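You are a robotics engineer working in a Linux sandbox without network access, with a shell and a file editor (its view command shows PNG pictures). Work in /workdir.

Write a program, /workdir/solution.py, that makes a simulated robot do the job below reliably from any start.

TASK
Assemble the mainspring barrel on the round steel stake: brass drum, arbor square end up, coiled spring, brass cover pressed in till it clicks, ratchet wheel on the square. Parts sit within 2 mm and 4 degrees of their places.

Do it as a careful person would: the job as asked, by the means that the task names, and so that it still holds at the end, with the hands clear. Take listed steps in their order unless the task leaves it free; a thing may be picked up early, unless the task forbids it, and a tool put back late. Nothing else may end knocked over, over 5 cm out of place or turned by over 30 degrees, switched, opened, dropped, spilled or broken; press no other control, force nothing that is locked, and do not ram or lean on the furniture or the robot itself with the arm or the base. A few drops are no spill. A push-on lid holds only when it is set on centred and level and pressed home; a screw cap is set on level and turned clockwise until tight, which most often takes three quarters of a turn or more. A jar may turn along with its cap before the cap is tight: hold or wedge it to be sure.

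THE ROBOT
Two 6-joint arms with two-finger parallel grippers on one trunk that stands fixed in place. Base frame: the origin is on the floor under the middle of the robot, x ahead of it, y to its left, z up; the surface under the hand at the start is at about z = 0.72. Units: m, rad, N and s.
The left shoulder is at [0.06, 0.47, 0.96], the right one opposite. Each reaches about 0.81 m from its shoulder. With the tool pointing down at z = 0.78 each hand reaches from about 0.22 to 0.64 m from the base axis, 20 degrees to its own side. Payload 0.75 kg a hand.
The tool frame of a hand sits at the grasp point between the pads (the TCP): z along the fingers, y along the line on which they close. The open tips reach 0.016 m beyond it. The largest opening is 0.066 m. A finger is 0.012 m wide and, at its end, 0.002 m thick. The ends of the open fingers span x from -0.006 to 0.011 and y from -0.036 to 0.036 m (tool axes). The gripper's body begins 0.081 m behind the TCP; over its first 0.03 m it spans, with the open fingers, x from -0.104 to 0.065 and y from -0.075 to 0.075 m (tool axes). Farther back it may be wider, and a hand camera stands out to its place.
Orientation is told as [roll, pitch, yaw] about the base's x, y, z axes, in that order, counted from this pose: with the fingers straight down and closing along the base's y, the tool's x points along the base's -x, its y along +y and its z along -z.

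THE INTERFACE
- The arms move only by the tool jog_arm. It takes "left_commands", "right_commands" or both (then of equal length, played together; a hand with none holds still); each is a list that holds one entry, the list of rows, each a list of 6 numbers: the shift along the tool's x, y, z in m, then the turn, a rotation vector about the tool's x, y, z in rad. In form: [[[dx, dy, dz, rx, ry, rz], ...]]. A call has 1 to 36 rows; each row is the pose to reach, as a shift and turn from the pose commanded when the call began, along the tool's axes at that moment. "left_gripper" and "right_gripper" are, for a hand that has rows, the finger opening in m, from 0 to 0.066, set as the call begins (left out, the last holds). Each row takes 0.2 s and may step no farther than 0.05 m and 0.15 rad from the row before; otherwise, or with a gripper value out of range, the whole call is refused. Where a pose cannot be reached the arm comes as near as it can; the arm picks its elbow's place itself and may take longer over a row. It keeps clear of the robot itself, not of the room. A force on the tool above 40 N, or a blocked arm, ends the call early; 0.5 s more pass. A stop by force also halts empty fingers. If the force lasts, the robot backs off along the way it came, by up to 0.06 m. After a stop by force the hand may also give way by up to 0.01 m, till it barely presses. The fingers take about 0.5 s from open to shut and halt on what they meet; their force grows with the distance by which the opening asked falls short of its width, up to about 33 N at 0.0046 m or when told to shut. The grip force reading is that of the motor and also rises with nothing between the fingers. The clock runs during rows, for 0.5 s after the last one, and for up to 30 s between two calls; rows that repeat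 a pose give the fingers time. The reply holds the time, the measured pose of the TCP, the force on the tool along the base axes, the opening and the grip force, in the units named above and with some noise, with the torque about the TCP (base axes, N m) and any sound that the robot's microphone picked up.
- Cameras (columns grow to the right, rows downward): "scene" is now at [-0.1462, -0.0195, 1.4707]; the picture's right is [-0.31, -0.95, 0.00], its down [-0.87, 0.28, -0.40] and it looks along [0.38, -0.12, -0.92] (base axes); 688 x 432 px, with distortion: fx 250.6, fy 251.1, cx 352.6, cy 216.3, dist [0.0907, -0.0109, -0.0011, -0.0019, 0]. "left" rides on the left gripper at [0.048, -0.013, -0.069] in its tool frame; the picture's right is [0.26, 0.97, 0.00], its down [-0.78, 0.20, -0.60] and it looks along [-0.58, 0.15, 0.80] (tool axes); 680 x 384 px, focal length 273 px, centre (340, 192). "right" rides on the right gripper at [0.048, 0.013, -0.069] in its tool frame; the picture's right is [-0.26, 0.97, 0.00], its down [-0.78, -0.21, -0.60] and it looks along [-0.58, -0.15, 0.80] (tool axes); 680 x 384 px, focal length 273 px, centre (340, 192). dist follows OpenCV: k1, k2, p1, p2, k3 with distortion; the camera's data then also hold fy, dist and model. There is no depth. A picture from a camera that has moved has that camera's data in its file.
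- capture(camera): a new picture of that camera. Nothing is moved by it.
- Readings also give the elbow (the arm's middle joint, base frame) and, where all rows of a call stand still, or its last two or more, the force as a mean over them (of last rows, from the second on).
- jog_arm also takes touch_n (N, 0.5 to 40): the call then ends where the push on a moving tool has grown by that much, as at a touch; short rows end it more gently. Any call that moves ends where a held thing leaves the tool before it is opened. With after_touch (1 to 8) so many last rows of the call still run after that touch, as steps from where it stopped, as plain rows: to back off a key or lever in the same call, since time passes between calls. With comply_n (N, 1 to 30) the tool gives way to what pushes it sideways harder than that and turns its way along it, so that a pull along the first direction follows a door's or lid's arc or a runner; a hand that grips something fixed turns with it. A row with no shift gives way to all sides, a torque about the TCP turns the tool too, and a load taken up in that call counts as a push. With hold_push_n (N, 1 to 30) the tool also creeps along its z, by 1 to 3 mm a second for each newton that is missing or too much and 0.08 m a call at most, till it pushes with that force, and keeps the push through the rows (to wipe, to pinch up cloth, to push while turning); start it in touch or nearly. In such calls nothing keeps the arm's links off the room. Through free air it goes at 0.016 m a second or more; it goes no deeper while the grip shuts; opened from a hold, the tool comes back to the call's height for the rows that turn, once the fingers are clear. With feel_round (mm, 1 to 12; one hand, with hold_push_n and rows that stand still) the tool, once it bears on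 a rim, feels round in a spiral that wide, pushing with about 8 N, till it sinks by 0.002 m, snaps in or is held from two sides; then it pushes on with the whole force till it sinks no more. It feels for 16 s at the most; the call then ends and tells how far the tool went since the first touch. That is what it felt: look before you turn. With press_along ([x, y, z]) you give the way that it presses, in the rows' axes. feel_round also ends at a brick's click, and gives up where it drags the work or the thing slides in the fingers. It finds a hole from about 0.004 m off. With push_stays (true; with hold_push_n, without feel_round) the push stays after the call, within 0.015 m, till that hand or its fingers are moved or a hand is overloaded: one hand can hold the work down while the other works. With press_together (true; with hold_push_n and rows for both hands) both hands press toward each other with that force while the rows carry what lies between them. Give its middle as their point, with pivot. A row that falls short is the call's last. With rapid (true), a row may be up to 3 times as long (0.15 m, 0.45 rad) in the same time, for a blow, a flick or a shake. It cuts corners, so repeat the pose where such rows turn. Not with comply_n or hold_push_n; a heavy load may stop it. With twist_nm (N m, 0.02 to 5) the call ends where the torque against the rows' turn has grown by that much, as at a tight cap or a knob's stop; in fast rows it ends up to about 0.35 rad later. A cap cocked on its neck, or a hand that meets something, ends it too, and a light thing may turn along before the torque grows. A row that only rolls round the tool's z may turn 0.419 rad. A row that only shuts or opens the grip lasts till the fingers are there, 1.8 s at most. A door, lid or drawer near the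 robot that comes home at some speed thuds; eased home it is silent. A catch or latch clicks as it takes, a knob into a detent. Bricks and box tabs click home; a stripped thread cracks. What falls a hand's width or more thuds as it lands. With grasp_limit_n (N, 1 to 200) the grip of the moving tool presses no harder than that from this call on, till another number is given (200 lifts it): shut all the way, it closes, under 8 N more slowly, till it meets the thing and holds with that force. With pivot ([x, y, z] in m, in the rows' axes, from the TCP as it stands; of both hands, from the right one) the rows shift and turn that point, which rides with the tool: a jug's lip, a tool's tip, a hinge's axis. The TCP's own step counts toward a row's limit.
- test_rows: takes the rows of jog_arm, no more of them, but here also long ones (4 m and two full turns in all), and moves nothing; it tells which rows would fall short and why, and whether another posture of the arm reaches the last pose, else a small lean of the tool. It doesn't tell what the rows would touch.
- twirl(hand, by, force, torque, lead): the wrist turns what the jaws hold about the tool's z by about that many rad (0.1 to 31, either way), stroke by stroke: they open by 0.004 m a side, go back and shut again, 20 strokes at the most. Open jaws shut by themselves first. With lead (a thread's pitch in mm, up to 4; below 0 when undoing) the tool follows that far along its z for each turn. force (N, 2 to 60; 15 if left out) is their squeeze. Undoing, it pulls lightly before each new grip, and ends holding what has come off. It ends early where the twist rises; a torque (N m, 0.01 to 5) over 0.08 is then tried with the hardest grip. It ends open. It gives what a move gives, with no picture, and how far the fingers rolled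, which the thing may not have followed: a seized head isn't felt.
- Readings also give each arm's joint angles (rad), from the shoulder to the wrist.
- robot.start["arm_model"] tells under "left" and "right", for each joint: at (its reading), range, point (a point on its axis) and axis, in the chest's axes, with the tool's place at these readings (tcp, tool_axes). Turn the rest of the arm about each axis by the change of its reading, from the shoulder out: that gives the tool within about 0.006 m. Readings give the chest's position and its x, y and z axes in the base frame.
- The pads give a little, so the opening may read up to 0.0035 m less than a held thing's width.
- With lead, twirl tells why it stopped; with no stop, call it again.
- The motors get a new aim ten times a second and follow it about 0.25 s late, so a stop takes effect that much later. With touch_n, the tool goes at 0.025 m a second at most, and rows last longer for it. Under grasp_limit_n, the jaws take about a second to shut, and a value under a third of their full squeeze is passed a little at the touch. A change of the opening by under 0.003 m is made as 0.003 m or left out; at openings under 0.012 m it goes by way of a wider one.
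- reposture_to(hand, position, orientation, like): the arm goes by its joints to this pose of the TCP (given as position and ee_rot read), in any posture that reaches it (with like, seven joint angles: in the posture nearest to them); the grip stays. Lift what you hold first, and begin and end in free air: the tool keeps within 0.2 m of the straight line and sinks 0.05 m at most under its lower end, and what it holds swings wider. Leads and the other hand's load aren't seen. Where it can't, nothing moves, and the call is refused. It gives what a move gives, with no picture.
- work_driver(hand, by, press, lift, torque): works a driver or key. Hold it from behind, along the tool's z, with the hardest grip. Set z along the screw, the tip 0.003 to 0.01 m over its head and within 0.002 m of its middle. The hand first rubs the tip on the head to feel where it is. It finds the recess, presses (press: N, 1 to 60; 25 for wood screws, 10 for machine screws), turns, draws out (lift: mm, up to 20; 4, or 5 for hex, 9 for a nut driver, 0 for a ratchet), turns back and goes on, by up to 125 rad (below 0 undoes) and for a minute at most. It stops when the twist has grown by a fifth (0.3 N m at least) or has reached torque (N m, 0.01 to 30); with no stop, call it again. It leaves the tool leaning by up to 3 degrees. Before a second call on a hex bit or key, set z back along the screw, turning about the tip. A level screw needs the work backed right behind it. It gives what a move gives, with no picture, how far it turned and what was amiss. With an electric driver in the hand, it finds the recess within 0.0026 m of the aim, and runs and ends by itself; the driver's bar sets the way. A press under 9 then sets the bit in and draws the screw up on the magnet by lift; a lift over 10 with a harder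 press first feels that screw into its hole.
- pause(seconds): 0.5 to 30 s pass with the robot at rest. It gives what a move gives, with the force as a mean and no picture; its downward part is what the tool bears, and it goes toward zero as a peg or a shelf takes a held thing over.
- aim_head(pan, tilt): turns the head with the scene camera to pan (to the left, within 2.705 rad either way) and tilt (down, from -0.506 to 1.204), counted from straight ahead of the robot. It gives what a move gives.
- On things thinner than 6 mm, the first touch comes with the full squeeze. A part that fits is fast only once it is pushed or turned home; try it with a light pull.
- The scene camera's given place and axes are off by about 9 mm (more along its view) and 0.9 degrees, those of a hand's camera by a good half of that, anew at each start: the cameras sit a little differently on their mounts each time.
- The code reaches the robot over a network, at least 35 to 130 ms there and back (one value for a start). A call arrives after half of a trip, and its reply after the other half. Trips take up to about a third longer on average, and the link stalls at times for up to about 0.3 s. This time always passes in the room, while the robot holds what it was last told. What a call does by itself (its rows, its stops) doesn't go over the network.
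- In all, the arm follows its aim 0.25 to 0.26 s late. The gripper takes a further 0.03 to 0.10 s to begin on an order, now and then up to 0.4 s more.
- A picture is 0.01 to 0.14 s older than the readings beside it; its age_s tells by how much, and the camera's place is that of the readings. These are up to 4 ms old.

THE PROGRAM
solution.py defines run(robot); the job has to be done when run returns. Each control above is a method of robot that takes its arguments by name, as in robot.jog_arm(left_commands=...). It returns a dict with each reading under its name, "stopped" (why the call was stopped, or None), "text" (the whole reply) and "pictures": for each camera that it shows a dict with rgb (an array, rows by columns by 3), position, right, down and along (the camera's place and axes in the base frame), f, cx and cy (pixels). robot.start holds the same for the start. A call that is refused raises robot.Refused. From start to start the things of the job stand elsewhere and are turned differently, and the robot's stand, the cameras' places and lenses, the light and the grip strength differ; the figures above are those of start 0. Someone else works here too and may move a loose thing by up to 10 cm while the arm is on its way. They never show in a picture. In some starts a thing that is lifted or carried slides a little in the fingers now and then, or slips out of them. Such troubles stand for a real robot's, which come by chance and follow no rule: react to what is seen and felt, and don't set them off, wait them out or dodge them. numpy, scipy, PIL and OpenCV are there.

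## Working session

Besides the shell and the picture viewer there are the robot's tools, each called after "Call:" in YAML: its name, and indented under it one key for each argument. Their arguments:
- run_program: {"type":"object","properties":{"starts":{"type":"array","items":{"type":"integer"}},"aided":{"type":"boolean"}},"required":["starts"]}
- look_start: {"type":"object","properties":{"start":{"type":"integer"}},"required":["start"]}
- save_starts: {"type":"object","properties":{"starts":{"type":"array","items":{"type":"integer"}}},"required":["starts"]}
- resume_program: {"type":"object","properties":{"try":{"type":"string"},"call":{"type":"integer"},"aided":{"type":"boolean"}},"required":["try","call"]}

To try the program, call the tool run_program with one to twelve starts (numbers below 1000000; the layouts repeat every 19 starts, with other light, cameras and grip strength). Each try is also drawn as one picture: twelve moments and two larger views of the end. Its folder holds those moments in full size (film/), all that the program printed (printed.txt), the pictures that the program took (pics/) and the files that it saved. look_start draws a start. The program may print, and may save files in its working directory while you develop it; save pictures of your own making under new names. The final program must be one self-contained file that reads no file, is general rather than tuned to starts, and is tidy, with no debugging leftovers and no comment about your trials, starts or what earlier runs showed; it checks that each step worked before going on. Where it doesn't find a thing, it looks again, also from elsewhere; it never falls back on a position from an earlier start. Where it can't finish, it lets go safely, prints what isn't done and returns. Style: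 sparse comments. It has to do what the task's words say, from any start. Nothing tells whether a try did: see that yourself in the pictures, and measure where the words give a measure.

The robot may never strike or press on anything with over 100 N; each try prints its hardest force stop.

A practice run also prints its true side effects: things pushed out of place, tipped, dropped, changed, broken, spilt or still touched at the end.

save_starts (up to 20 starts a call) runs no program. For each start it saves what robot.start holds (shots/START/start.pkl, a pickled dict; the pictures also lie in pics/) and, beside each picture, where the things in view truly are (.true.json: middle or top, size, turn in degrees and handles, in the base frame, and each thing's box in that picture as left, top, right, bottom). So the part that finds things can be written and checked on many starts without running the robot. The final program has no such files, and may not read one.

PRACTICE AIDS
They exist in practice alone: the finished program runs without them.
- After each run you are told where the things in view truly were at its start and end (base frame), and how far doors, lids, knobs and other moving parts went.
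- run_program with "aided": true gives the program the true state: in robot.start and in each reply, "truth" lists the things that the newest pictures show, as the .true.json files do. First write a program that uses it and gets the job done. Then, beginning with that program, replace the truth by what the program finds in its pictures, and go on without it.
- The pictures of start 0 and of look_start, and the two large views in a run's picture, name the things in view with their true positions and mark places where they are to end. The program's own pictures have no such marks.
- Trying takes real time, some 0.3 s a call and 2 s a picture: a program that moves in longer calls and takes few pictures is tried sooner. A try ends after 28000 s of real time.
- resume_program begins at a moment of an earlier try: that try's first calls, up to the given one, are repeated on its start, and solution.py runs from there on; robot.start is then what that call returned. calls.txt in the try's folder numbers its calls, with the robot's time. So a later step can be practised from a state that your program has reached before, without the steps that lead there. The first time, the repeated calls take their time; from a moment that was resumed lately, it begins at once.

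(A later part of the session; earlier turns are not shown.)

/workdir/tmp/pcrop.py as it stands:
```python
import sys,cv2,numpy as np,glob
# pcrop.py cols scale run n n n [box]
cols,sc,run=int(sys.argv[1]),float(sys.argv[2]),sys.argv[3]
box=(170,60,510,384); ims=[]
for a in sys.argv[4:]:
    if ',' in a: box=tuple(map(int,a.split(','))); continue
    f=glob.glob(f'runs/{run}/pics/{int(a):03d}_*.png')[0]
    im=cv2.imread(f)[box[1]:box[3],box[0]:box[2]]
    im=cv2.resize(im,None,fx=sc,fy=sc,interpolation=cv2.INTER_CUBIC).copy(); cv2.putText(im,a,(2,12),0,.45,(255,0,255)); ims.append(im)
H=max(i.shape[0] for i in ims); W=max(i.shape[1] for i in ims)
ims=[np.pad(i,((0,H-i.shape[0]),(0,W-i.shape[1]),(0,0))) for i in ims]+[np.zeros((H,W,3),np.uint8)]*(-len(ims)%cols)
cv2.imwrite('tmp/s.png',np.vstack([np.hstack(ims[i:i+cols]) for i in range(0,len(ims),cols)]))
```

Call:
run_program:
  starts: [280,281,282,283,284,285,286,287,288,289,290,291]

```text
start 280: the program ran to its end; ended at 433 s after 269 calls; force stops 0; side effects: none; picture: runs/069_start280/film.png
truly, at the start (base frame, m): toothed barrel drum middle [0.422, 0.16, 0.731], turned -137.0 degrees; barrel arbor middle [0.46, 0.276, 0.758], turned -86.0 degrees; coiled mainspring middle [0.525, 0.171, 0.727], turned 34.0 degrees; ratchet wheel middle [0.48, -0.036, 0.726], turned 87.0 degrees; barrel cover middle [0.421, -0.181, 0.725], turned -55.0 degrees; round steel stake middle [0.52, 0.05, 0.735], turned -90.0 degrees; arbor block middle [0.46, 0.276, 0.731], turned -86.0 degrees; socket switch middle [0.678, 0.034, 0.751], turned to -12.0 degrees (shut -12.0, open 12.0); solder reel middle [0.645, 0.155, 0.732], turned 90.0 degrees; steel parts tray middle [0.66, 0.275,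 0.729], turned 92.0 degrees; lighter button middle [0.787, -0.112, 0.725], slid to -0.0 (shut 0.0, open 0.004)
truly, at the end (base frame, m): toothed barrel drum middle [0.519, 0.051, 0.757], turned -167.0 degrees; barrel arbor middle [0.519, 0.051, 0.766], turned -132.0 degrees; ratchet wheel middle [0.519, 0.051, 0.783], turned 138.0 degrees; barrel cover middle [0.519, 0.051, 0.772], turned 25.0 degrees; arbor block middle [0.462, 0.275, 0.731], turned -86.0 degrees; tub lid middle [0.638, -0.675, 0.756], turned 90.0 degrees; black screw tub middle [0.638, -0.675, 0.739], turned 90.0 degrees
truly, parts that move: socket switch turns from -12 (shut) to 12 (open) degrees: -12 at the start, -12 to -12 on the way, -12 at the end; lighter button slides from 0 (shut) to 4 (open) mm: -0 at the start, -0 to -0 on the way, -0 at the end
The barrel is assembled.

start 281: the program ran to its end; ended at 332 s after 229 calls; force stops 0; side effects: none; picture: runs/069_start281/film.png
truly, at the start (base frame, m): toothed barrel drum middle [0.366, 0.196, 0.731], turned -54.0 degrees; barrel arbor middle [0.415, 0.303, 0.758], turned -100.0 degrees; coiled mainspring middle [0.403, -0.098, 0.727], turned 24.0 degrees; ratchet wheel middle [0.39, 0.111, 0.726], turned -80.0 degrees; barrel cover middle [0.497, 0.188, 0.725], turned 116.0 degrees; arbor block middle [0.415, 0.303, 0.731], turned -100.0 degrees; round steel stake middle [0.47, 0.05, 0.735], turned -90.0 degrees; socket switch middle [0.628, 0.034, 0.751], turned to -12.0 degrees (shut -12.0, open 12.0); steel parts tray middle [0.61, 0.275, 0.729], turned 92.0 degrees; solder reel middle [0.595, 0.155, 0.732], turned 90.0 degrees
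truly, at the end (base frame, m): toothed barrel drum middle [0.47, 0.049, 0.757], turned -83.0 degrees; barrel arbor middle [0.47, 0.049, 0.766], turned -138.0 degrees; ratchet wheel middle [0.47, 0.049, 0.783], turned -138.0 degrees; barrel cover middle [0.47, 0.049, 0.772], turned 124.0 degrees; tub lid middle [0.588, -0.675, 0.756], turned 90.0 degrees; arbor block middle [0.416, 0.303, 0.731], turned -100.0 degrees; black screw tub middle [0.588, -0.675, 0.739], turned 90.0 degrees; steel parts tray middle [0.61, 0.275, 0.729], turned 92.0 degrees
truly, parts that move: socket switch turns from -12 (shut) to 12 (open) degrees: -12 at the start, -12 to -12 on the way, -12 at the end
The barrel is assembled.

start 282: the program ran to its end; ended at 316 s after 217 calls; force stops 0; side effects: none; picture: runs/069_start282/film.png
truly, at the start (base frame, m): toothed barrel drum middle [0.447, 0.207, 0.731], turned -78.0 degrees; barrel arbor middle [0.345, 0.266, 0.758], turned -108.0 degrees; coiled mainspring middle [0.283, 0.043, 0.727], turned 12.0 degrees; ratchet wheel middle [0.384, -0.061, 0.726], turned -51.0 degrees; barrel cover middle [0.329, 0.142, 0.725], turned 80.0 degrees; arbor block middle [0.345, 0.266, 0.731], turned -108.0 degrees; round steel stake middle [0.42, 0.1, 0.735], turned -90.0 degrees; steel parts tray middle [0.56, 0.325, 0.729], turned 92.0 degrees; solder reel middle [0.545, 0.205, 0.732], turned 90.0 degrees; socket switch middle [0.578, 0.085, 0.751], turned to -12.0 degrees (shut -12.0, open 12.0); soldering iron rest middle [0.67, 0.23, 0.736], turned 90.0 degrees
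truly, at the end (base frame, m): toothed barrel drum middle [0.42, 0.099, 0.757], turned -99.0 degrees; barrel arbor middle [0.42, 0.1, 0.766], turned -123.0 degrees; ratchet wheel middle [0.42, 0.1, 0.783], turned -33.0 degrees; barrel cover middle [0.42, 0.099, 0.772], turned 73.0 degrees; tub lid middle [0.538, -0.625, 0.756], turned 90.0 degrees; black screw tub middle [0.538, -0.625, 0.739], turned 90.0 degrees; steel parts tray middle [0.56, 0.325, 0.729], turned 92.0 degrees; arbor block middle [0.347, 0.265, 0.731], turned -108.0 degrees; solder reel middle [0.545, 0.205, 0.732], turned 90.0 degrees; stacked circuit board middle [0.721, -0.679, 0.746], turned 90.0 degrees
truly, parts that move: socket switch turns from -12 (shut) to 12 (open) degrees: -12 at the start, -12 to -12 on the way, -12 at the end; lighter button slides from 0 (shut) to 4 (open) mm: -0 at the start, -0 to -0 on the way, -0 at the end
The barrel is assembled.

start 283: the program ran to its end; ended at 438 s after 297 calls; force stops 0; side effects: none; picture: runs/069_start283/film.png
truly, at the start (base frame, m): toothed barrel drum middle [0.423, 0.205, 0.731], turned 18.0 degrees; barrel arbor middle [0.408, 0.296, 0.758], turned -89.0 degrees; coiled mainspring middle [0.412, -0.024, 0.727], turned 17.0 degrees; ratchet wheel middle [0.543, -0.096, 0.726], turned 55.0 degrees; barrel cover middle [0.303, 0.15, 0.725], turned 29.0 degrees; arbor block middle [0.408, 0.296, 0.731], turned -89.0 degrees; round steel stake middle [0.47, 0.1, 0.735], turned -90.0 degrees; steel parts tray middle [0.61, 0.325, 0.729], turned 92.0 degrees; solder reel middle [0.595, 0.205, 0.732], turned 90.0 degrees; socket switch middle [0.628, 0.085, 0.751], turned to -12.0 degrees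 (shut -12.0, open 12.0); soldering iron rest middle [0.72, 0.23, 0.736], turned 90.0 degrees
truly, at the end (base frame, m): toothed barrel drum middle [0.47, 0.099, 0.757], turned -11.0 degrees; barrel arbor middle [0.47, 0.099, 0.766], turned -132.0 degrees; ratchet wheel middle [0.471, 0.099, 0.783], turned 48.0 degrees; barrel cover middle [0.47, 0.099, 0.772], turned 10.0 degrees; tub lid middle [0.588, -0.625, 0.756], turned 90.0 degrees; black screw tub middle [0.588, -0.625, 0.739], turned 90.0 degrees; arbor block middle [0.409, 0.295, 0.731], turned -89.0 degrees; steel parts tray middle [0.61, 0.325, 0.729], turned 92.0 degrees
truly, parts that move: socket switch turns from -12 (shut) to 12 (open) degrees: -12 at the start, -12 to -12 on the way, -12 at the end; lighter button slides from 0 (shut) to 4 (open) mm: -0 at the start, -0 to -0 on the way, -0 at the end; meter dial turns from 0 (shut) to -100 (open) degrees: -0 at the start, -0 to -0 on the way, -0 at the end
The barrel is assembled.

start 284: the program ran to its end; ended at 607 s after 352 calls; force stops 0; side effects: none; picture: runs/069_start284/film.png
truly, at the start (base frame, m): toothed barrel drum middle [0.407, 0.121, 0.731], turned 157.0 degrees; barrel arbor middle [0.401, 0.258, 0.758], turned -110.0 degrees; coiled mainspring middle [0.531, -0.096, 0.727], turned 10.0 degrees; ratchet wheel middle [0.536, 0.194, 0.726], turned 108.0 degrees; barrel cover middle [0.428, -0.092, 0.725], turned -124.0 degrees; arbor block middle [0.401, 0.258, 0.731], turned -110.0 degrees; round steel stake middle [0.52, 0.1, 0.735], turned -90.0 degrees; solder reel middle [0.645, 0.205, 0.732], turned 90.0 degrees; socket switch middle [0.678, 0.084, 0.751], turned to -12.0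 degrees (shut -12.0, open 12.0)
truly, at the end (base frame, m): toothed barrel drum middle [0.52, 0.1, 0.757], turned -112.0 degrees; barrel arbor middle [0.52, 0.1, 0.766], turned -77.0 degrees; ratchet wheel middle [0.52, 0.1, 0.783], turned 103.0 degrees; barrel cover middle [0.52, 0.1, 0.772], turned 64.0 degrees; tub lid middle [0.638, -0.625, 0.756], turned 90.0 degrees; black screw tub middle [0.638, -0.625, 0.739], turned 90.0 degrees; arbor block middle [0.404, 0.257, 0.731], turned -110.0 degrees; steel parts tray middle [0.66, 0.325, 0.729], turned 92.0 degrees
truly, parts that move: socket switch turns from -12 (shut) to 12 (open) degrees: -12 at the start, -12 to -12 on the way, -12 at the end
Trying again, because the drum was not found within reach.
Trying again, because the left arm stopped short: stopped in row 5 (left hand): the held thing left the tool; the commanded pose is now the measured one.
The barrel is assembled.

start 285: the program ran to its end; ended at 441 s after 285 calls; force stops 0; side effects: none; picture: runs/069_start285/film.png
truly, at the start (base frame, m): toothed barrel drum middle [0.315, 0.176, 0.731], turned 76.0 degrees; barrel arbor middle [0.405, 0.201, 0.758], turned -85.0 degrees; coiled mainspring middle [0.44, 0.11, 0.727], turned 66.0 degrees; ratchet wheel middle [0.32, -0.096, 0.726], turned 10.0 degrees; barrel cover middle [0.33, -0.326, 0.725], turned 128.0 degrees; arbor block middle [0.405, 0.201, 0.731], turned -85.0 degrees; round steel stake middle [0.42, 0.0, 0.735], turned -90.0 degrees; solder reel middle [0.545, 0.105, 0.732], turned 90.0 degrees; steel parts tray middle [0.56, 0.225, 0.729], turned 92.0 degrees; socket switch middle [0.578, -0.015, 0.751], turned to -12.0 degrees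 (shut -12.0, open 12.0); soldering iron rest middle [0.67, 0.13, 0.736], turned 90.0 degrees; lighter button middle [0.687, -0.162, 0.725], slid to -0.0 (shut 0.0, open 0.004)
truly, at the end (base frame, m): toothed barrel drum middle [0.42, -0.001, 0.757], turned 30.0 degrees; barrel arbor middle [0.42, -0.001, 0.766], turned -129.0 degrees; ratchet wheel middle [0.42, -0.001, 0.783], turned 52.0 degrees; barrel cover middle [0.42, -0.001, 0.772], turned 10.0 degrees; tub lid middle [0.538, -0.725, 0.756], turned 90.0 degrees; black screw tub middle [0.538, -0.725, 0.739], turned 90.0 degrees; arbor block middle [0.405, 0.2, 0.731], turned -85.0 degrees; steel parts tray middle [0.56, 0.225, 0.729], turned 92.0 degrees
truly, parts that move: socket switch turns from -12 (shut) to 12 (open) degrees: -12 at the start, -12 to -12 on the way, -12 at the end; lighter button slides from 0 (shut) to 4 (open) mm: -0 at the start, -0 to -0 on the way, -0 at the end
Trying again, because the cover was not found within reach.
The barrel is assembled.

start 286: the program ran to its end; ended at 653 s after 207 calls; force stops 0; side effects: none; picture: runs/069_start286/film.png
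truly, at the start (base frame, m): toothed barrel drum middle [0.397, 0.131, 0.731], turned 168.0 degrees; barrel arbor middle [0.456, 0.241, 0.758], turned -87.0 degrees; coiled mainspring middle [0.334, -0.146, 0.727], turned -38.0 degrees; ratchet wheel middle [0.33, -0.043, 0.726], turned -90.0 degrees; barrel cover middle [0.494, -0.094, 0.725], turned 62.0 degrees; round steel stake middle [0.42, 0.0, 0.735], turned -90.0 degrees; socket switch middle [0.578, -0.016, 0.751], turned to -12.0 degrees (shut -12.0, open 12.0); arbor block middle [0.456, 0.241, 0.731], turned -87.0 degrees; solder reel middle [0.545, 0.105, 0.732], turned 90.0 degrees; steel parts tray middle [0.56, 0.225, 0.729], turned 92.0 degrees; lighter button middle [0.687, -0.162, 0.725], slid to -0.0 (shut 0.0, open 0.004)
truly, at the end (base frame, m): 
truly, parts that move: socket switch turns from -12 (shut) to 12 (open) degrees: -12 at the start, -12 to -12 on the way, -12 at the end; lighter button slides from 0 (shut) to 4 (open) mm: -0 at the start, -0 to -0 on the way, -0 at the end; meter dial turns from 0 (shut) to -100 (open) degrees: -0 at the start, -0 to -0 on the way, -0 at the end
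Trying again, because the arbor has slid to the very tips of the fingers.
Trying again, because the arbor was not found within reach.
Trying again, because the arbor lies another way up.
Trying again, because the toppled arbor was not found within reach.
Trying again, because the arbor lies another way up.
Trying again, because the arbor was not found within reach.
Trying again, because the arbor was not found within reach.
Trying again, because the arbor was not found within reach.
Trying again, because the arbor was not found within reach.
Trying again, because the arbor lies another way up.
Trying again, because the toppled arbor was not found within reach.
Trying again, because the toppled arbor was not found within reach.
Not done: arbor, spring, cover, ratchet, because the toppled arbor was not found within reach.

start 287: the program ran to its end; ended at 766 s after 487 calls; force stops 0; side effects: none; picture: runs/069_start287/film.png
truly, at the start (base frame, m): toothed barrel drum middle [0.417, 0.325, 0.731], turned 115.0 degrees; barrel arbor middle [0.598, 0.337, 0.758], turned -66.0 degrees; coiled mainspring middle [0.432, -0.082, 0.727], turned 81.0 degrees; ratchet wheel middle [0.451, 0.052, 0.726], turned 59.0 degrees; barrel cover middle [0.526, -0.146, 0.725], turned 64.0 degrees; round steel stake middle [0.57, 0.1, 0.735], turned -90.0 degrees; socket switch middle [0.728, 0.084, 0.751], turned to -12.0 degrees (shut -12.0, open 12.0)
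truly, at the end (base frame, m): toothed barrel drum middle [0.569, 0.101, 0.757], turned 47.0 degrees; barrel arbor middle [0.569, 0.101, 0.766], turned -95.0 degrees; ratchet wheel middle [0.569, 0.101, 0.783], turned 85.0 degrees; barrel cover middle [0.569, 0.101, 0.772], turned 24.0 degrees; arbor block middle [0.597, 0.337, 0.731], turned -66.0 degrees; tub lid middle [0.688, -0.625, 0.756], turned 90.0 degrees; black screw tub middle [0.688, -0.625, 0.739], turned 90.0 degrees
truly, parts that move: socket switch turns from -12 (shut) to 12 (open) degrees: -12 at the start, -12 to -12 on the way, -12 at the end
Trying again, because the left arm stopped short: stopped in row 7 (left hand): the held thing left the tool; the commanded pose is now the measured one.
Trying again, because the right arm stopped short: stopped in row 5 (right hand): the held thing left the tool; the commanded pose is now the measured one.
Trying again, because the left arm stopped short: stopped in row 28 (left hand): the held thing left the tool; the commanded pose is now the measured one.
Trying again, because the spring has slid to the very tips of the fingers.
Trying again, because the spring has slid to the very tips of the fingers.
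Trying again, because the ratchet has slid to the very tips of the fingers.
The barrel is assembled.

start 288: the program ran to its end; ended at 465 s after 305 calls; force stops 0; side effects: none; picture: runs/069_start288/film.png
truly, at the start (base frame, m): toothed barrel drum middle [0.292, 0.165, 0.731], turned 74.0 degrees; barrel arbor middle [0.341, 0.284, 0.758], turned -65.0 degrees; coiled mainspring middle [0.337, -0.02, 0.727], turned 67.0 degrees; ratchet wheel middle [0.455, -0.07, 0.726], turned 89.0 degrees; barrel cover middle [0.461, -0.194, 0.725], turned 161.0 degrees; arbor block middle [0.341, 0.284, 0.731], turned -65.0 degrees; round steel stake middle [0.42, 0.1, 0.735], turned -90.0 degrees; solder reel middle [0.545, 0.205, 0.732], turned 90.0 degrees; socket switch middle [0.578, 0.084, 0.751], turned to -12.0 degrees (shut -12.0, open 12.0); steel parts tray middle [0.56, 0.325, 0.729], turned 92.0 degrees; soldering iron rest middle [0.67, 0.23, 0.736], turned 90.0 degrees; lighter button middle [0.687, -0.062, 0.725], slid to -0.0 (shut 0.0, open 0.004)
truly, at the end (base frame, m): toothed barrel drum middle [0.42, 0.099, 0.757], turned 37.0 degrees; barrel arbor middle [0.42, 0.1, 0.766], turned -87.0 degrees; ratchet wheel middle [0.42, 0.1, 0.783], turned 93.0 degrees; barrel cover middle [0.42, 0.099, 0.772], turned -109.0 degrees; tub lid middle [0.538, -0.625, 0.756], turned 90.0 degrees; black screw tub middle [0.538, -0.625, 0.739], turned 90.0 degrees; arbor block middle [0.341, 0.284, 0.731], turned -65.0 degrees; steel parts tray middle [0.56, 0.325, 0.729], turned 92.0 degrees; solder reel middle [0.545, 0.205, 0.732], turned 90.0 degrees
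truly, parts that move: socket switch turns from -12 (shut) to 12 (open) degrees: -12 at the start, -12 to -12 on the way, -12 at the end; lighter button slides from 0 (shut) to 4 (open) mm: -0 at the start, -0 to -0 on the way, -0 at the end
The barrel is assembled.

start 289: the program ran to its end; ended at 504 s after 316 calls; force stops 0; side effects: none; picture: runs/069_start289/film.png
truly, at the start (base frame, m): toothed barrel drum middle [0.484, 0.101, 0.731], turned -149.0 degrees; barrel arbor middle [0.389, 0.21, 0.758], turned -125.0 degrees; coiled mainspring middle [0.522, -0.296, 0.727], turned 107.0 degrees; ratchet wheel middle [0.435, -0.112, 0.726], turned -153.0 degrees; barrel cover middle [0.375, 0.092, 0.725], turned 21.0 degrees; round steel stake middle [0.47, 0.0, 0.735], turned -90.0 degrees; arbor block middle [0.389, 0.21, 0.731], turned -125.0 degrees; socket switch middle [0.628, -0.016, 0.751], turned to -12.0 degrees (shut -12.0, open 12.0); solder reel middle [0.595, 0.105, 0.732], turned 90.0 degrees; steel parts tray middle [0.61, 0.225, 0.729], turned 92.0 degrees; lighter button middle [0.737, -0.162, 0.725], slid to -0.0 (shut 0.0, open 0.004)
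truly, at the end (base frame, m): toothed barrel drum middle [0.469, 0.001, 0.757], turned -12.0 degrees; barrel arbor middle [0.47, 0.001, 0.766], turned -165.0 degrees; ratchet wheel middle [0.469, 0.001, 0.783], turned 15.0 degrees; barrel cover middle [0.469, 0.001, 0.772], turned -4.0 degrees; tub lid middle [0.588, -0.725, 0.756], turned 90.0 degrees; black screw tub middle [0.588, -0.725, 0.739], turned 90.0 degrees; arbor block middle [0.39, 0.208, 0.731], turned -125.0 degrees
truly, parts that move: socket switch turns from -12 (shut) to 12 (open) degrees: -12 at the start, -12 to -12 on the way, -12 at the end; lighter button slides from 0 (shut) to 4 (open) mm: -0 at the start, -0 to -0 on the way, -0 at the end
The barrel is assembled.

start 290: the program ran to its end; ended at 639 s after 310 calls; force stops 0; side effects: none; picture: runs/069_start290/film.png
truly, at the start (base frame, m): toothed barrel drum middle [0.572, 0.211, 0.731], turned -91.0 degrees; barrel arbor middle [0.474, 0.266, 0.758], turned -71.0 degrees; coiled mainspring middle [0.371, 0.166, 0.727], turned 38.0 degrees; ratchet wheel middle [0.505, -0.018, 0.726], turned -178.0 degrees; barrel cover middle [0.412, -0.05, 0.725], turned -31.0 degrees; arbor block middle [0.474, 0.266, 0.731], turned -71.0 degrees; round steel stake middle [0.52, 0.1, 0.735], turned -90.0 degrees; solder reel middle [0.645, 0.205, 0.732], turned 90.0 degrees; steel parts tray middle [0.66, 0.325, 0.729], turned 92.0 degrees; socket switch middle [0.678, 0.084, 0.751], turned to -12.0 degrees (shut -12.0, open 12.0); soldering iron rest middle [0.77, 0.23, 0.736], turned 90.0 degrees
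truly, at the end (base frame, m): toothed barrel drum middle [0.519, 0.101, 0.757], turned -74.0 degrees; ratchet wheel middle [0.579, -0.013, 0.726], turned -172.0 degrees; barrel cover middle [0.519, 0.101, 0.772], turned -104.0 degrees; tub lid middle [0.638, -0.625, 0.756], turned 90.0 degrees; black screw tub middle [0.638, -0.625, 0.739], turned 90.0 degrees; arbor block middle [0.474, 0.265, 0.731], turned -71.0 degrees; steel parts tray middle [0.66, 0.325, 0.729], turned 92.0 degrees
truly, parts that move: socket switch turns from -12 (shut) to 12 (open) degrees: -12 at the start, -12 to -12 on the way, -12 at the end; lighter button slides from 0 (shut) to 4 (open) mm: -0 at the start, -0 to -0 on the way, -0 at the end; meter dial turns from 0 (shut) to -100 (open) degrees: -0 at the start, -0 to -0 on the way, -0 at the end
Trying again, because the arbor was not found within reach.
Trying again, because the ratchet was not found within reach.
Trying again, because the ratchet was not found within reach.
Trying again, because the ratchet was not found within reach.
Trying again, because the ratchet was not found within reach.
Trying again, because the ratchet was not found within reach.
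Trying again, because the ratchet was not found within reach.
Trying again, because the ratchet was not found within reach.
Trying again, because the ratchet was not found within reach.
Trying again, because the ratchet was not found within reach.
Trying again, because the ratchet was not found within reach.
Trying again, because the ratchet was not found within reach.
Trying again, because the ratchet was not found within reach.
Not done: ratchet, because the ratchet was not found within reach.

start 291: the program ran to its end; ended at 612 s after 344 calls; force stops 0; side effects: none; picture: runs/069_start291/film.png
truly, at the start (base frame, m): toothed barrel drum middle [0.532, -0.175, 0.731], turned -22.0 degrees; barrel arbor middle [0.52, 0.19, 0.758], turned -85.0 degrees; coiled mainspring middle [0.438, 0.216, 0.727], turned -9.0 degrees; ratchet wheel middle [0.413, -0.259, 0.726], turned -69.0 degrees; barrel cover middle [0.428, -0.117, 0.725], turned -88.0 degrees; round steel stake middle [0.52, 0.0, 0.735], turned -90.0 degrees; arbor block middle [0.52, 0.19, 0.731], turned -85.0 degrees; solder reel middle [0.645, 0.105, 0.732], turned 90.0 degrees
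truly, at the end (base frame, m): toothed barrel drum middle [0.521, -0.002, 0.757], turned 163.0 degrees; barrel arbor middle [0.521, -0.002, 0.766], turned -136.0 degrees; ratchet wheel middle [0.521, -0.002, 0.783], turned -46.0 degrees; barrel cover middle [0.521, -0.002, 0.772], turned 152.0 degrees; tub lid middle [0.638, -0.725, 0.756], turned 90.0 degrees; black screw tub middle [0.638, -0.725, 0.739], turned 90.0 degrees
truly, parts that move: socket switch turns from -12 (shut) to 12 (open) degrees: -12 at the start, -12 to -12 on the way, -12 at the end; lighter button slides from 0 (shut) to 4 (open) mm: -0 at the start, -0 to -0 on the way, -0 at the end; red power button slides from 0 (shut) to 3 (open) mm: -0 at the start, -0 to -0 on the way, -0 at the end
The barrel is assembled.
```

```bash
cd /workdir; ls runs/069_start290/pics | grep png | tail -42 | tr '\n' ' '; echo; ls runs/069_start286/pics | grep png | tr '\n' ' '; python3 tmp/pcrop.py 5 0.38 069_start290 0,0,680,384 $(ls runs/069_start290/pics | grep png | grep -v scene | tail -19 | cut -c1-3 | tr '\n' ' ')  $(ls runs/069_start290/pics | grep scene.png | tail -1 | cut -c1-3)
```

```text
144_left.png 147_left.png 155_left.png 158_left.png 160_left.png 165_left.png 182_left.png 188_left.png 191_left.png 193_left.png 209_left.png 214_left.png 216_left.png 241_left.png 246_right.png 249_right.png 255_scene.png 259_right.png 264_scene.png 267_right.png 270_scene.png 274_right.png 279_scene.png 283_right.png 288_scene.png 291_left.png 294_scene.png 297_left.png 300_scene.png 304_right.png 308_scene.png 311_right.png 314_scene.png 317_right.png 320_scene.png 324_right.png 328_scene.png 331_right.png 335_right.png 340_scene.png 343_right.png 347_right.png 
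000_left.png 000_right.png 000_scene.png 005_left.png 007_left.png 012_right.png 014_right.png 016_scene.png 020_left.png 023_left.png 025_left.png 028_left.png 031_left.png 035_left.png 037_left.png 046_left.png 049_left.png 053_left.png 075_left.png 079_left.png 083_left.png 085_left.png 098_left.png 126_left.png 129_left.png 135_scene.png 138_left.png 143_left.png 147_scene.png 150_right.png 155_right.png 160_right.png 163_right.png 165_right.png 170_right.png 175_right.png 178_right.png 182_right.png 187_scene.png 190_left.png 192_left.png 194_left.png 199_left.png 203_left.png 207_scene.png 210_left.png 214_scene.png 217_left.png 220_left.png 225_left.png 228_left.png 234_scene.png 237_right.png 241_scene.png 244_right.png 
```

View /workdir/tmp/s.png

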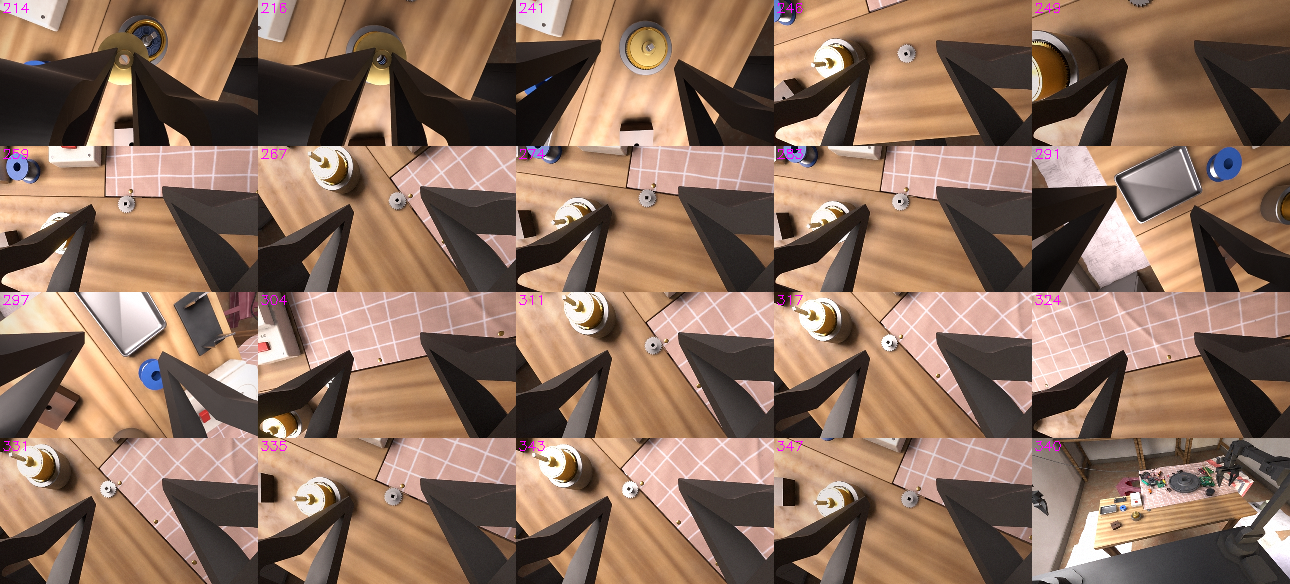

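```bash
cd /workdir; cat src/f_plan.py; cat src/c_kin.py; grep -n "def reaches" -A22 src/d_arm.py;  grep -n "def joints_for" -A14 src/d_arm.py; sed -n 215,310p runs/069_start290/calls.txt | awk '{printf "%s:%s ", $1,$4}'
```

```text
# Choosing postures

CLEAR = 92.0


def planned_hold(hand, name, *places):
    """How to hold a part for work at these places: near the tips' low corner, leaning so that the camera is over it."""
    far = max(apart(hand.chain.shoulder, T[:3, 3]) for T in places)
    lean = np.interp(far, (610, 675, 700), (0.45, 0.59, 0.75))
    return inv(pose(rot([0, lean, 0]), (23.5 if name == "toppled arbor" else -2.5, 0, PARTS[name].grasp)))


def opening_for(name):
    return {"cover": 27, "ratchet": 23}.get(name, min(66, PARTS[name].width + 18))


def stance(yaw, point, held):
    """The hand's pose that has a part, held like this, upright at a point."""
    R = swing(held[:3, 2], UP)
    R = rot(UP * (yaw - heading(R))) @ R
    return pose(R, point - R @ held[:3, 3])


def strain(q):
    """How badly a posture suits fine work: stretched, near a joint's end, or with a wrist that can flop."""
    excess = [0.9 - q[2], 0.8 - q[4], q[4] - 1.9, abs(q[5]) - 2.5, abs(q[3]) - 1.0, 0.25 - abs(q[3])]
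    return np.sum((np.maximum(excess, 0) * [6, 4, 5, 6, 2, 2]) ** 2)


def clearance(frame, opening, obstacles):
    """How near the fingers and the gripper's body come to the points."""
    x, y, z = apply(inv(frame), obstacles).T
    fingers = np.max([np.abs(x) - 5 - 0.35 * z, np.abs(y) - opening / 2 - 2 - 0.42 * z, opening / 2 - np.abs(y), -z], 0)
    body = np.max([97 - z, x - 106, -63 - x, np.abs(y) - 75], 0)
    return np.minimum(fingers, body).min(initial=99)


def effort(hand, frames, obstacles, opening):
    """The cost of work at these poses. The last of them is the lowest."""
    joints = [hand.joints_for(frame) for frame in frames]
    if any(q is None for q in joints) or np.ptp(joints, axis=0).max() > 2:
        return np.inf
    crowding = (max(0.0, 20 - clearance(frames[-1], opening, obstacles)) / 5) ** 2
    return max(strain(q) for q in joints) + 0.05 * np.abs(joints[0] - hand.q).sum() + crowding
# Arms and hands

class Chain:
    """Kinematics of one arm from the robot's own model."""

    JOINTS = [0, 1, 3, 4, 5, 6]

    def __init__(self, start, side):
        model = start["arm_model"][side]
        chest = pose(proper(np.array(start["chest axes"]).T), 1000 * np.array(start["chest position"]))
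        self.at = np.array(model["at"])[self.JOINTS]
        self.range = np.array(model["range"])[self.JOINTS]
        self.point = apply(chest, 1000 * np.array(model["point"])[self.JOINTS])
        self.axis = unit(np.array(model["axis"])[self.JOINTS]) @ chest[:3, :3].T
        self.tool = chest @ pose(proper(np.array(model["tool_axes"]).T), 1000 * np.array(model["tcp"]))
        self.shoulder, elbow, wrist = self.point[[1, 2, 4]]
        self.links = np.linalg.norm(elbow - self.shoulder), np.linalg.norm(wrist - elbow)
        self.wrist_in_tool = apply(inv(self.tool), wrist)

    def forward(self, q):
        """The tool's pose and its Jacobian."""
        R, t, axes, points = np.eye(3), np.zeros(3), [], []
        for a, p, d in zip(self.axis, self.point, q - self.at):
            axes.append(R @ a)
            points.append(R @ p + t)
            M = rot(a * d)
            R, t = R @ M, R @ (p - M @ p) + t
        T = pose(R, t) @ self.tool
        axes = np.array(axes)
        return T, np.vstack([np.cross(axes, T[:3, 3] - points).T, axes.T])

    def polish(self, T, q):
        q = np.array(q, float)
        for _ in range(8):
            now, J = self.forward(q)
            e = np.r_[T[:3, 3] - now[:3, 3], 200 * rotvec(T[:3, :3] @ now[:3, :3].T)]
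            if np.abs(e).max() < 1e-3:
                break
            J[3:] *= 200
            q += np.clip(np.linalg.solve(J.T @ J + 0.01 * np.eye(6), J.T @ e), -0.2, 0.2)
        return q

    def inverse(self, T):
        """Joints for a pose, elbow up and wrist bent down; None where there are none."""
        def turn(axis, a, b):
            a, b = a - axis * (a @ axis), b - axis * (b @ axis)
            return np.arctan2(np.cross(a, b) @ axis, a @ b)

        (upper, fore), ax = self.links, self.axis
        want = apply(T, self.wrist_in_tool) - self.shoulder
        span = np.linalg.norm(want)
        if not 120 < span < upper + fore - 1:
            return None
        elbow, wrist = self.point[2] - self.shoulder, self.point[4] - self.shoulder
        bend = np.arccos((span ** 2 - upper ** 2 - fore ** 2) / (2 * upper * fore))
        now = turn(ax[2], elbow, wrist - elbow)
        d2 = np.sign(now) * bend - now
        d0 = turn(ax[0], wrist, want)
        d1 = turn(ax[1], elbow + rot(ax[2] * d2) @ (wrist - elbow), rot(-ax[0] * d0) @ want)
        M = (rot(ax[0] * d0) @ rot(ax[1] * d1) @ rot(ax[2] * d2)).T @ T[:3, :3] @ self.tool[:3, :3].T
        now = turn(ax[4], ax[3], ax[5])
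        d4 = np.sign(now) * angle_between(ax[3], M @ ax[5]) - now
        d3 = turn(ax[3], rot(ax[4] * d4) @ ax[5], M @ ax[5])
        d5 = turn(ax[5], ax[4], (rot(ax[3] * d3) @ rot(ax[4] * d4)).T @ M @ ax[4])
        q = self.polish(T, wrap(self.at + [d0, d1, d2, d3, d4, d5]))
        return q if self.allows(q, 0.03) else None

    def allows(self, q, margin):
        return np.all((q > self.range[:, 0] + margin) & (q < self.range[:, 1] - margin))
186:    def reaches(self, frames):
187-        aims = [self.joints_for(frame) for frame in frames]
188-        if any(q is None for q in aims):
189-            return False
190-        aims = [*np.linspace(self.aim, aims[0], 7)[1:], *aims[1:]]
191-        return "fall short" not in self.robot.test_rows(**self.rows(aims))["text"]
192-
193-    def travel(self, frame, grip=None):
194-        """Swings to a pose by the joints, over the way's lower end."""
195-        goal = self.joints_for(frame)
196-        if goal is None:
197-            raise Trouble("a pose is out of reach")
198-        self.sag = self.sag_at(self.chain.inverse(self.tool_for(frame)))
199-        floor = min(self.frame[2, 3], frame[2, 3])
200-        arch = min(15, 0.15 * apart(self.frame[:3, 3], frame[:3, 3]))
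201-        path, last = [], self.tool
202-        fine = int(np.abs(goal - self.q).max() / 0.015) + 2
203-        for i in range(1, fine + 1):
204-            q = self.q + (goal - self.q) * i / fine
205-            T = self.chain.forward(q)[0]
206-            T = shifted(T, UP * max(0.0, floor + arch * min(1, 4 * i / fine, 4 - 4 * i / fine) - (T @ TIPS)[2, 3]))
207-            gentle = min(1.0, 0.4 + 0.3 * len(path), 0.3 + 0.06 * (fine - i))
208-            if i == fine or np.linalg.norm(T[:3, 3] - last[:3, 3]) > 18 * gentle \
36:    def joints_for(self, frame):
37-        """The joints for a pose, with the sag that was seen in the most similar posture."""
38-        q = self.chain.inverse(self.tool_for(frame))
39-        if q is None or self.sag_at(q) is self.sag:
40-            return q
41-        return self.chain.inverse(frame @ inv(TIPS @ self.sag_at(q)))
42-
43-    def lags(self, q):
44-        reach = apart(apply(self.chain.forward(q)[0], self.chain.wrist_in_tool), self.chain.shoulder)
45-        return LAGS + self.learned + np.outer([2e-5, 6.8e-5], np.eye(6)[1]) * (reach - 450)
46-
47-    def rows(self, aims):
48-        back = inv(self.chain.forward(self.aim)[0])
49-        rows, turn = [], np.zeros(3)
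50-        for q in aims:
215:capture 216:jog_arm 217:jog_arm 218:jog_arm 219:aim_head 220:capture 221:test_rows 222:jog_arm 223:jog_arm 224:capture 225:jog_arm 226:jog_arm 227:aim_head 228:capture 229:test_rows 230:jog_arm 231:capture 232:jog_arm 233:aim_head 234:capture 235:test_rows 236:jog_arm 237:jog_arm 238:capture 239:jog_arm 240:jog_arm 241:aim_head 242:capture 243:test_rows 244:jog_arm 245:jog_arm 246:capture 247:jog_arm 248:jog_arm 249:aim_head 250:capture 251:test_rows 252:jog_arm 253:capture 254:jog_arm 255:aim_head 256:capture 257:test_rows 258:jog_arm 259:capture 260:jog_arm 261:aim_head 262:capture 263:test_rows 264:jog_arm 265:jog_arm 266:capture 267:jog_arm 268:jog_arm 269:aim_head 270:capture 271:test_rows 272:jog_arm 273:capture 274:jog_arm 275:aim_head 276:capture 277:test_rows 278:jog_arm 279:capture 280:jog_arm 281:aim_head 282:capture 283:test_rows 284:jog_arm 285:jog_arm 286:capture 287:jog_arm 288:jog_arm 289:aim_head 290:capture 291:test_rows 292:jog_arm 293:capture 294:test_rows 295:jog_arm 296:jog_arm 297:capture 298:jog_arm 299:jog_arm 300:aim_head 301:capture 302:test_rows 303:jog_arm 304:capture 305:test_rows 306:jog_arm 307:jog_arm 308:capture 309:jog_arm 310:jog_arm 
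```

```bash
cd /workdir; python3 tmp/pcrop.py 5 0.38 069_start286 0,0,680,384 79 83 85 98 126 129 138 143 150 155 160 163 165 170 175 178 182 190 192 194 199 203 210 217 220 225 228 237 244 241
```

```text
(no output)
```

View /workdir/tmp/s.png

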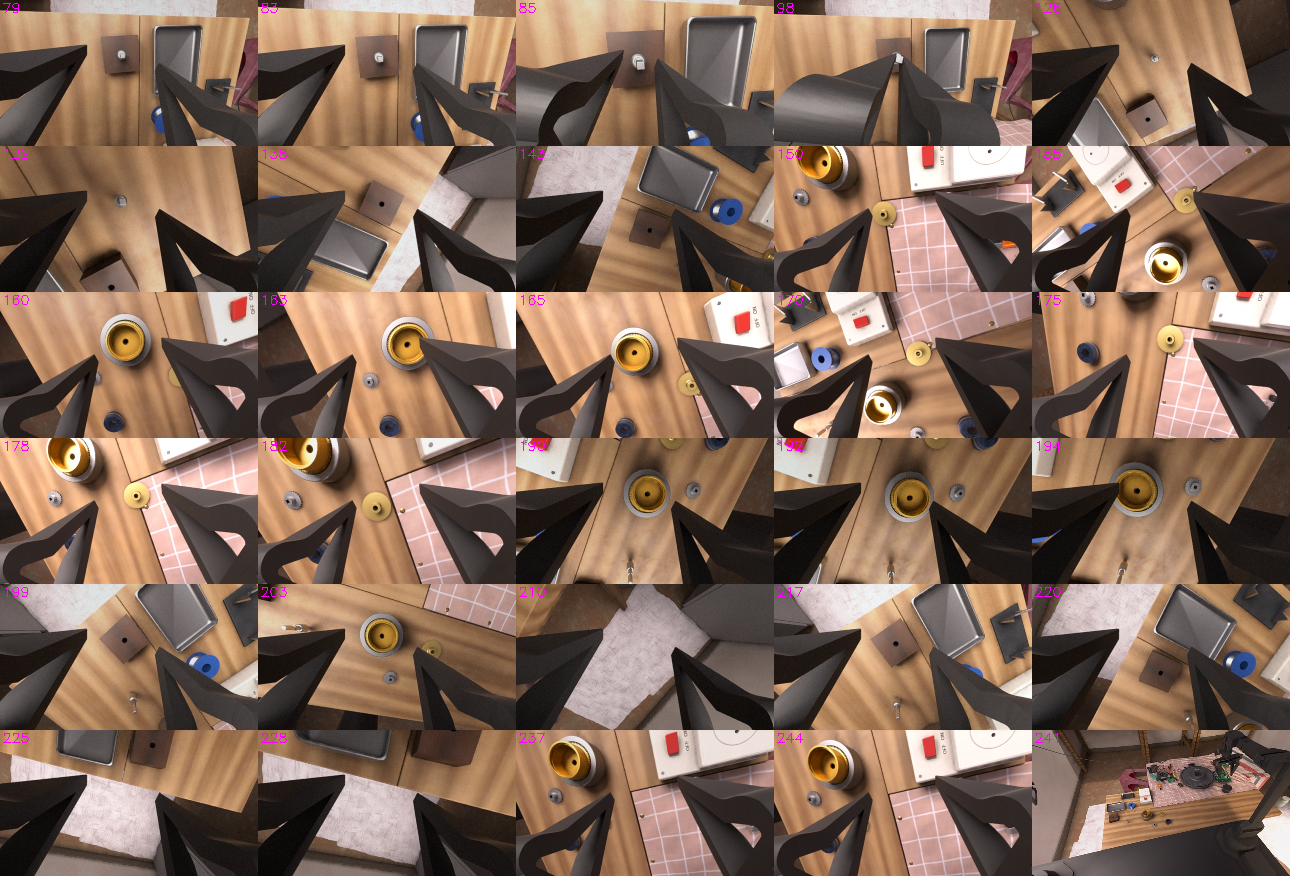

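```bash
cd /workdir; cp tmp/sol_dev.py solution.py; cat lg.sh; cat tmp/sol_mid.py; cat src/b3_view.py | sed -n '/^def recognise/,$p'; cat src/e_hand.py | sed -n 41,200p
```

```text
#!/bin/bash
# lg.sh run [from-pattern] : condensed log
grep -v "  trim \[\|  sink" /workdir/runs/$1/log.txt | sed -n "/${2:-.}/,\$p" | grep -v "^ *File\|^    \|Traceback\|^$" | cut -c1-${3:-170}
import sys,pickle; sys.path.insert(0,'/workdir')
import numpy as np, lib, devlog
from lib import *
def go(robot):
    cfg={}; exec(open('/workdir/tmp/mid_cfg.py').read(),cfg)
    cur=robot.pause(seconds=0.5)
    robot.start=pickle.load(open(f"/workdir/shots/{cfg['START']}/start.pkl",'rb'))
    job=Job(robot); part=cfg['PART']
    for h in job.hands: h.read(cur); h.aim=h.q; h.resync(); h.rise(TABLE+CLEAR)
    for h in job.hands: h.get_ready()
    job.done=list(ORDER[:ORDER.index(part)]); job.handled=set(job.done)|{part}
    job.seats.update({n:lifted(PARTS[n].seat) for n in job.done})
    job.survey(('stake',)+ORDER[ORDER.index(part):])
    job.footprints=[np.array(p,float) for p in cfg['FOOT']]
    if 'arbor' in job.seats: job.seats['arbor']=spun(np.radians(cfg['ARBOR']))@job.seats['arbor']
    job.persist(job.take_bearings)
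    first=[True]
    def fit(name):
        if first.pop() if first else False: raise Trouble('staged')
        job.fit(name)
    try:
        for name in ORDER[ORDER.index(part):]:
            devlog.log('=====',name); job.persist(fit,name); job.done.append(name); job.clutter=NOTHING
        job.fitter.park(); print('done')
    except Trouble as t:
        print('gave up',t); job.give_up()
def run(robot): devlog.wrap_run(robot,go)
def recognise(view, name, shape, T, reach, depth, tilt, leans=NOTHING):
    """Looks for a thing near a pose, also tipped by the leans. Returns the fit, over 1 if good, and the pose."""
    middle, wide = shape.corners()[:, 2].mean(), reach > 20
    if name == "spring":
        view = view.softened(1.0)
    spins = {"arbor": YAWS[:12], "toppled arbor": YAWS}.get(name, YAWS[:1]) if wide else YAWS[:1]
    plain = TOOTHLESS.get(name, shape)
    starts = view.candidates(plain, T, reach, depth, spins, 4 if wide else 2) + [T]
    for way in circle(0.15, 0, 6) if shape is SHAPES["arbor"] and wide else leans:
        tipped = T @ lifted(middle) @ pose(rot(way)) @ lifted(-middle)
        starts += view.candidates(plain, tipped, reach, depth, spins[::2], 2)
    spin = 0.1 if name in KEYED else 1e-4
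    if len(leans):
        starts = [view.fit(plain, C, Prior(C, 8, depth, tilt, height=middle)) for C in starts]
        starts = sorted(starts, key=lambda C: -view.score(plain, C))[:5]
    if name in TOOTHLESS and reach > 10:
        # The plain rim may come to lie anywhere between the tips and the roots of the teeth.
        starts = [view.settle(plain, C, Prior(C, 8, depth, tilt, height=middle))[1] for C in starts] + [T]
        starts = [shifted(C, s * C[:3, 3]) @ spun(k * np.pi / 36)
                  for C in starts for s in (-0.04, 0, 0.04, 0.08) for k in range(3)]
        starts = [view.fit(shape, C, Prior(C, 8, depth, tilt, spin, middle), (1.2, 0.8, 0.6)) for C in starts]
        starts = sorted(starts, key=lambda C: -view.score(shape, C))[:5]
    score, T, start = best((*view.settle(shape, C, Prior(C, 8, depth, tilt, spin, middle)), C) for C in starts)
    if wide and name != "spring" and score > 0.2:
        prior = Prior(pose(start[:3, :3], T[:3, 3]), 8, 1.5 * depth, tilt, spin, middle)
        score, T = view.shake(shape, (score, T), prior, 0.54)
    if name in TOOTHLESS:
        hole, T = best((view.score(SQUARE_HOLE, U), U) for U in (T @ spun(k * np.pi / 12) for k in range(-2, 4)))
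        score += hole
    D.show(view, [(shape, T)], f"{name} {score:.2f}")  #dev
    return score / SEEN[name], T

    def look(self):
        """A picture without the fingers."""
        view = self.picture()
        fingers = [np.vstack([finger_corners(self.width, side, back) for back in (0, 62)]) for side in (-1, 1)]
        rest = view.without(view.hull(apply(self.tips, fingers[0])) | view.hull(apply(self.tips, fingers[1])))
        if self.cargo == "arbor" and self.width > 5.7:
            square_end = np.vstack([circle(4.5, 45), circle(5.5, 58)])
            rest.free |= view.free & view.hull(apply(self.tips @ self.held, square_end))
        return rest

    def level(self, T):
        """Corrects the readings by a thing that stands upright at this pose in the camera's frame."""
        self.sag = self.sag @ pose(swing((inv(self.tips) @ T)[:3, 2], self.frame[2, :3]))
        self.sags = [(q, sag) for q, sag in self.sags if np.linalg.norm(q - self.q) > 0.3] + [(self.q, self.sag)]

    def holds(self):
        return self.cargo is not None and self.width > 3

    def grip(self, name, place):
        self.relax()
        self.set_grip(0, 6)
        held = inv(self.frame) @ place
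        self.cargo, self.held = name, shifted(held, [0, -apply(held, UP * PARTS[name].grasp)[1], 0])
        D.log("gripped", self.width, inv(held)[:3, 3], self.reply[self.side + "_finger_force"])  #dev
        if abs(self.width - PARTS[name].width) > 3.5:
            self.let_go()
            raise Lost(name)

    def let_go(self, gap=14):
        """Opens the fingers. Where they wedge in a recess, they come out of it first."""
        opening = min(66, max(self.width, PARTS[self.cargo].width) + gap)
        self.set_grip(opening)
        for _ in range(4):
            D.log("opened", self.width - opening)  #dev
            if self.width < opening - 1.0:
                self.set_grip(self.width - 3.2)
                self.inch_up(self.lowest() + 1.5)
                self.set_grip(opening)
        self.cargo = self.held = None

    def set_down(self):
        """Lowers the part onto whatever is under it, and lets go."""
        self.sink(shifted(self.frame, UP * (TABLE - 35 - self.frame[2, 3])))
        self.relax()
        self.let_go()

    def lowest(self):
        return apply(self.frame, square(1, 0) * [4.9, self.width / 2 + 1.85, 0])[:, 2].min()

    def inch_up(self, z):
        """Aims ever higher till the fingers' lowest corner is at this height."""
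        for lead in np.arange(1, 12, 1.5):
            if self.lowest() < z:
                self.glide(shifted(self.frame, UP * (z - self.lowest() + lead)), 1.5)
                D.log("inch", self.lowest() - z)  #dev

    def rise(self, z):
        """Straight up, slowly at first, till the tips or what they hold are at this height."""
        for most, step in ((18, 3), (np.inf, 10)):
            short = z - (self.frame @ self.held if self.cargo else self.frame)[2, 3]
            if short > 3:
                self.glide(shifted(self.frame, UP * min(short, most)), step)

    def look_past_cargo(self):
        """Finds how the part sits in the fingers now, and returns the rest of the picture."""
        if self.cargo == "arbor":
            # The opening tells to which of its steps the fingers have slid.
            slid = (49 if self.width < 5.7 else 30 if self.width < 10 else 0) - inv(self.held)[2, 3]
            if slid > 5:
                self.held = self.held @ lifted(-slid) @ spun(-heading(self.held) * (self.width < 5.7))
        view = self.look()
        if self.cargo is None:
            return view
        shape, tilt = SHAPES[self.cargo], 0.015 if self.cargo == "spring" else 0.04
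        fit, T = recognise(view, self.cargo, shape, self.tips @ self.held, 4, 4, tilt)
        D.log("held", self.cargo, fit, inv(inv(self.tips) @ T)[:3, 3], "tilt", np.degrees(np.arcsin((inv(self.tips) @ T)[:2, 2])), "spin", np.degrees(heading(inv(self.tips) @ T)), "w", self.width)  #dev
        if fit < 0.8 or not self.holds():
            raise Trouble(f"the {self.cargo} does not sit well in the fingers")
        self.held = inv(self.tips) @ T
        if PARTS[self.cargo].top - inv(self.held)[2, 3] < {"spring": 1.5, "arbor": 17}.get(self.cargo, 3):
            raise Misfit(f"the {self.cargo} has slid to the very tips of the fingers")
        return view.without(view.silhouette(shape, T) | view.hull(apply(T, SAW)) * (self.cargo == "ratchet"))
```

Call:
run_program:
  starts: [286,290]
  aided: true

```text
start 286: the program ran to its end; ended at 603 s after 360 calls; force stops 0; side effects: none; picture: runs/070_start286/film.png
truly, at the start (base frame, m): toothed barrel drum middle [0.397, 0.131, 0.731], turned 168.0 degrees; barrel arbor middle [0.456, 0.241, 0.758], turned -87.0 degrees; coiled mainspring middle [0.334, -0.146, 0.727], turned -38.0 degrees; ratchet wheel middle [0.33, -0.043, 0.726], turned -90.0 degrees; barrel cover middle [0.494, -0.094, 0.725], turned 62.0 degrees; round steel stake middle [0.42, 0.0, 0.735], turned -90.0 degrees; socket switch middle [0.578, -0.016, 0.751], turned to -12.0 degrees (shut -12.0, open 12.0); arbor block middle [0.456, 0.241, 0.731], turned -87.0 degrees; solder reel middle [0.545, 0.105, 0.732], turned 90.0 degrees; steel parts tray middle [0.56, 0.225, 0.729], turned 92.0 degrees; lighter button middle [0.687, -0.162, 0.725], slid to -0.0 (shut 0.0, open 0.004)
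truly, at the end (base frame, m): toothed barrel drum middle [0.42, 0.0, 0.757], turned 140.0 degrees; barrel arbor middle [0.42, 0.0, 0.766], turned -137.0 degrees; ratchet wheel middle [0.419, 0.001, 0.783], turned -47.0 degrees; barrel cover middle [0.42, 0.0, 0.772], turned 136.0 degrees; tub lid middle [0.538, -0.725, 0.756], turned 90.0 degrees; black screw tub middle [0.538, -0.725, 0.739], turned 90.0 degrees; arbor block middle [0.457, 0.24, 0.731], turned -87.0 degrees; steel parts tray middle [0.56, 0.225, 0.729], turned 92.0 degrees
truly, parts that move: socket switch turns from -12 (shut) to 12 (open) degrees: -12 at the start, -12 to -12 on the way, -12 at the end; lighter button slides from 0 (shut) to 4 (open) mm: -0 at the start, -0 to -0 on the way, -0 at the end; meter dial turns from 0 (shut) to -100 (open) degrees: -0 at the start, -0 to -0 on the way, -0 at the end
Trying again, because the spring has slid to the very tips of the fingers.
The barrel is assembled.

start 290: the program ran to its end; ended at 587 s after 355 calls; force stops 0; side effects: none; picture: runs/070_start290/film.png
truly, at the start (base frame, m): toothed barrel drum middle [0.572, 0.211, 0.731], turned -91.0 degrees; barrel arbor middle [0.474, 0.266, 0.758], turned -71.0 degrees; coiled mainspring middle [0.371, 0.166, 0.727], turned 38.0 degrees; ratchet wheel middle [0.505, -0.018, 0.726], turned -178.0 degrees; barrel cover middle [0.412, -0.05, 0.725], turned -31.0 degrees; arbor block middle [0.474, 0.266, 0.731], turned -71.0 degrees; round steel stake middle [0.52, 0.1, 0.735], turned -90.0 degrees; solder reel middle [0.645, 0.205, 0.732], turned 90.0 degrees; steel parts tray middle [0.66, 0.325, 0.729], turned 92.0 degrees; socket switch middle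 [0.678, 0.084, 0.751], turned to -12.0 degrees (shut -12.0, open 12.0); soldering iron rest middle [0.77, 0.23, 0.736], turned 90.0 degrees
truly, at the end (base frame, m): toothed barrel drum middle [0.52, 0.1, 0.757], turned -75.0 degrees; barrel arbor middle [0.52, 0.1, 0.766], turned -63.0 degrees; ratchet wheel middle [0.52, 0.099, 0.783], turned -63.0 degrees; barrel cover middle [0.52, 0.1, 0.772], turned 8.0 degrees; tub lid middle [0.638, -0.625, 0.756], turned 90.0 degrees; arbor block middle [0.472, 0.266, 0.731], turned -71.0 degrees; black screw tub middle [0.638, -0.625, 0.739], turned 90.0 degrees; steel parts tray middle [0.66, 0.325, 0.729], turned 92.0 degrees
truly, parts that move: socket switch turns from -12 (shut) to 12 (open) degrees: -12 at the start, -12 to -12 on the way, -12 at the end; lighter button slides from 0 (shut) to 4 (open) mm: -0 at the start, -0 to -0 on the way, -0 at the end
Trying again, because the spring has slid to the very tips of the fingers.
Trying again, because the spring has slid to the very tips of the fingers.
Trying again, because the ratchet was not found within reach.
The barrel is assembled.
```

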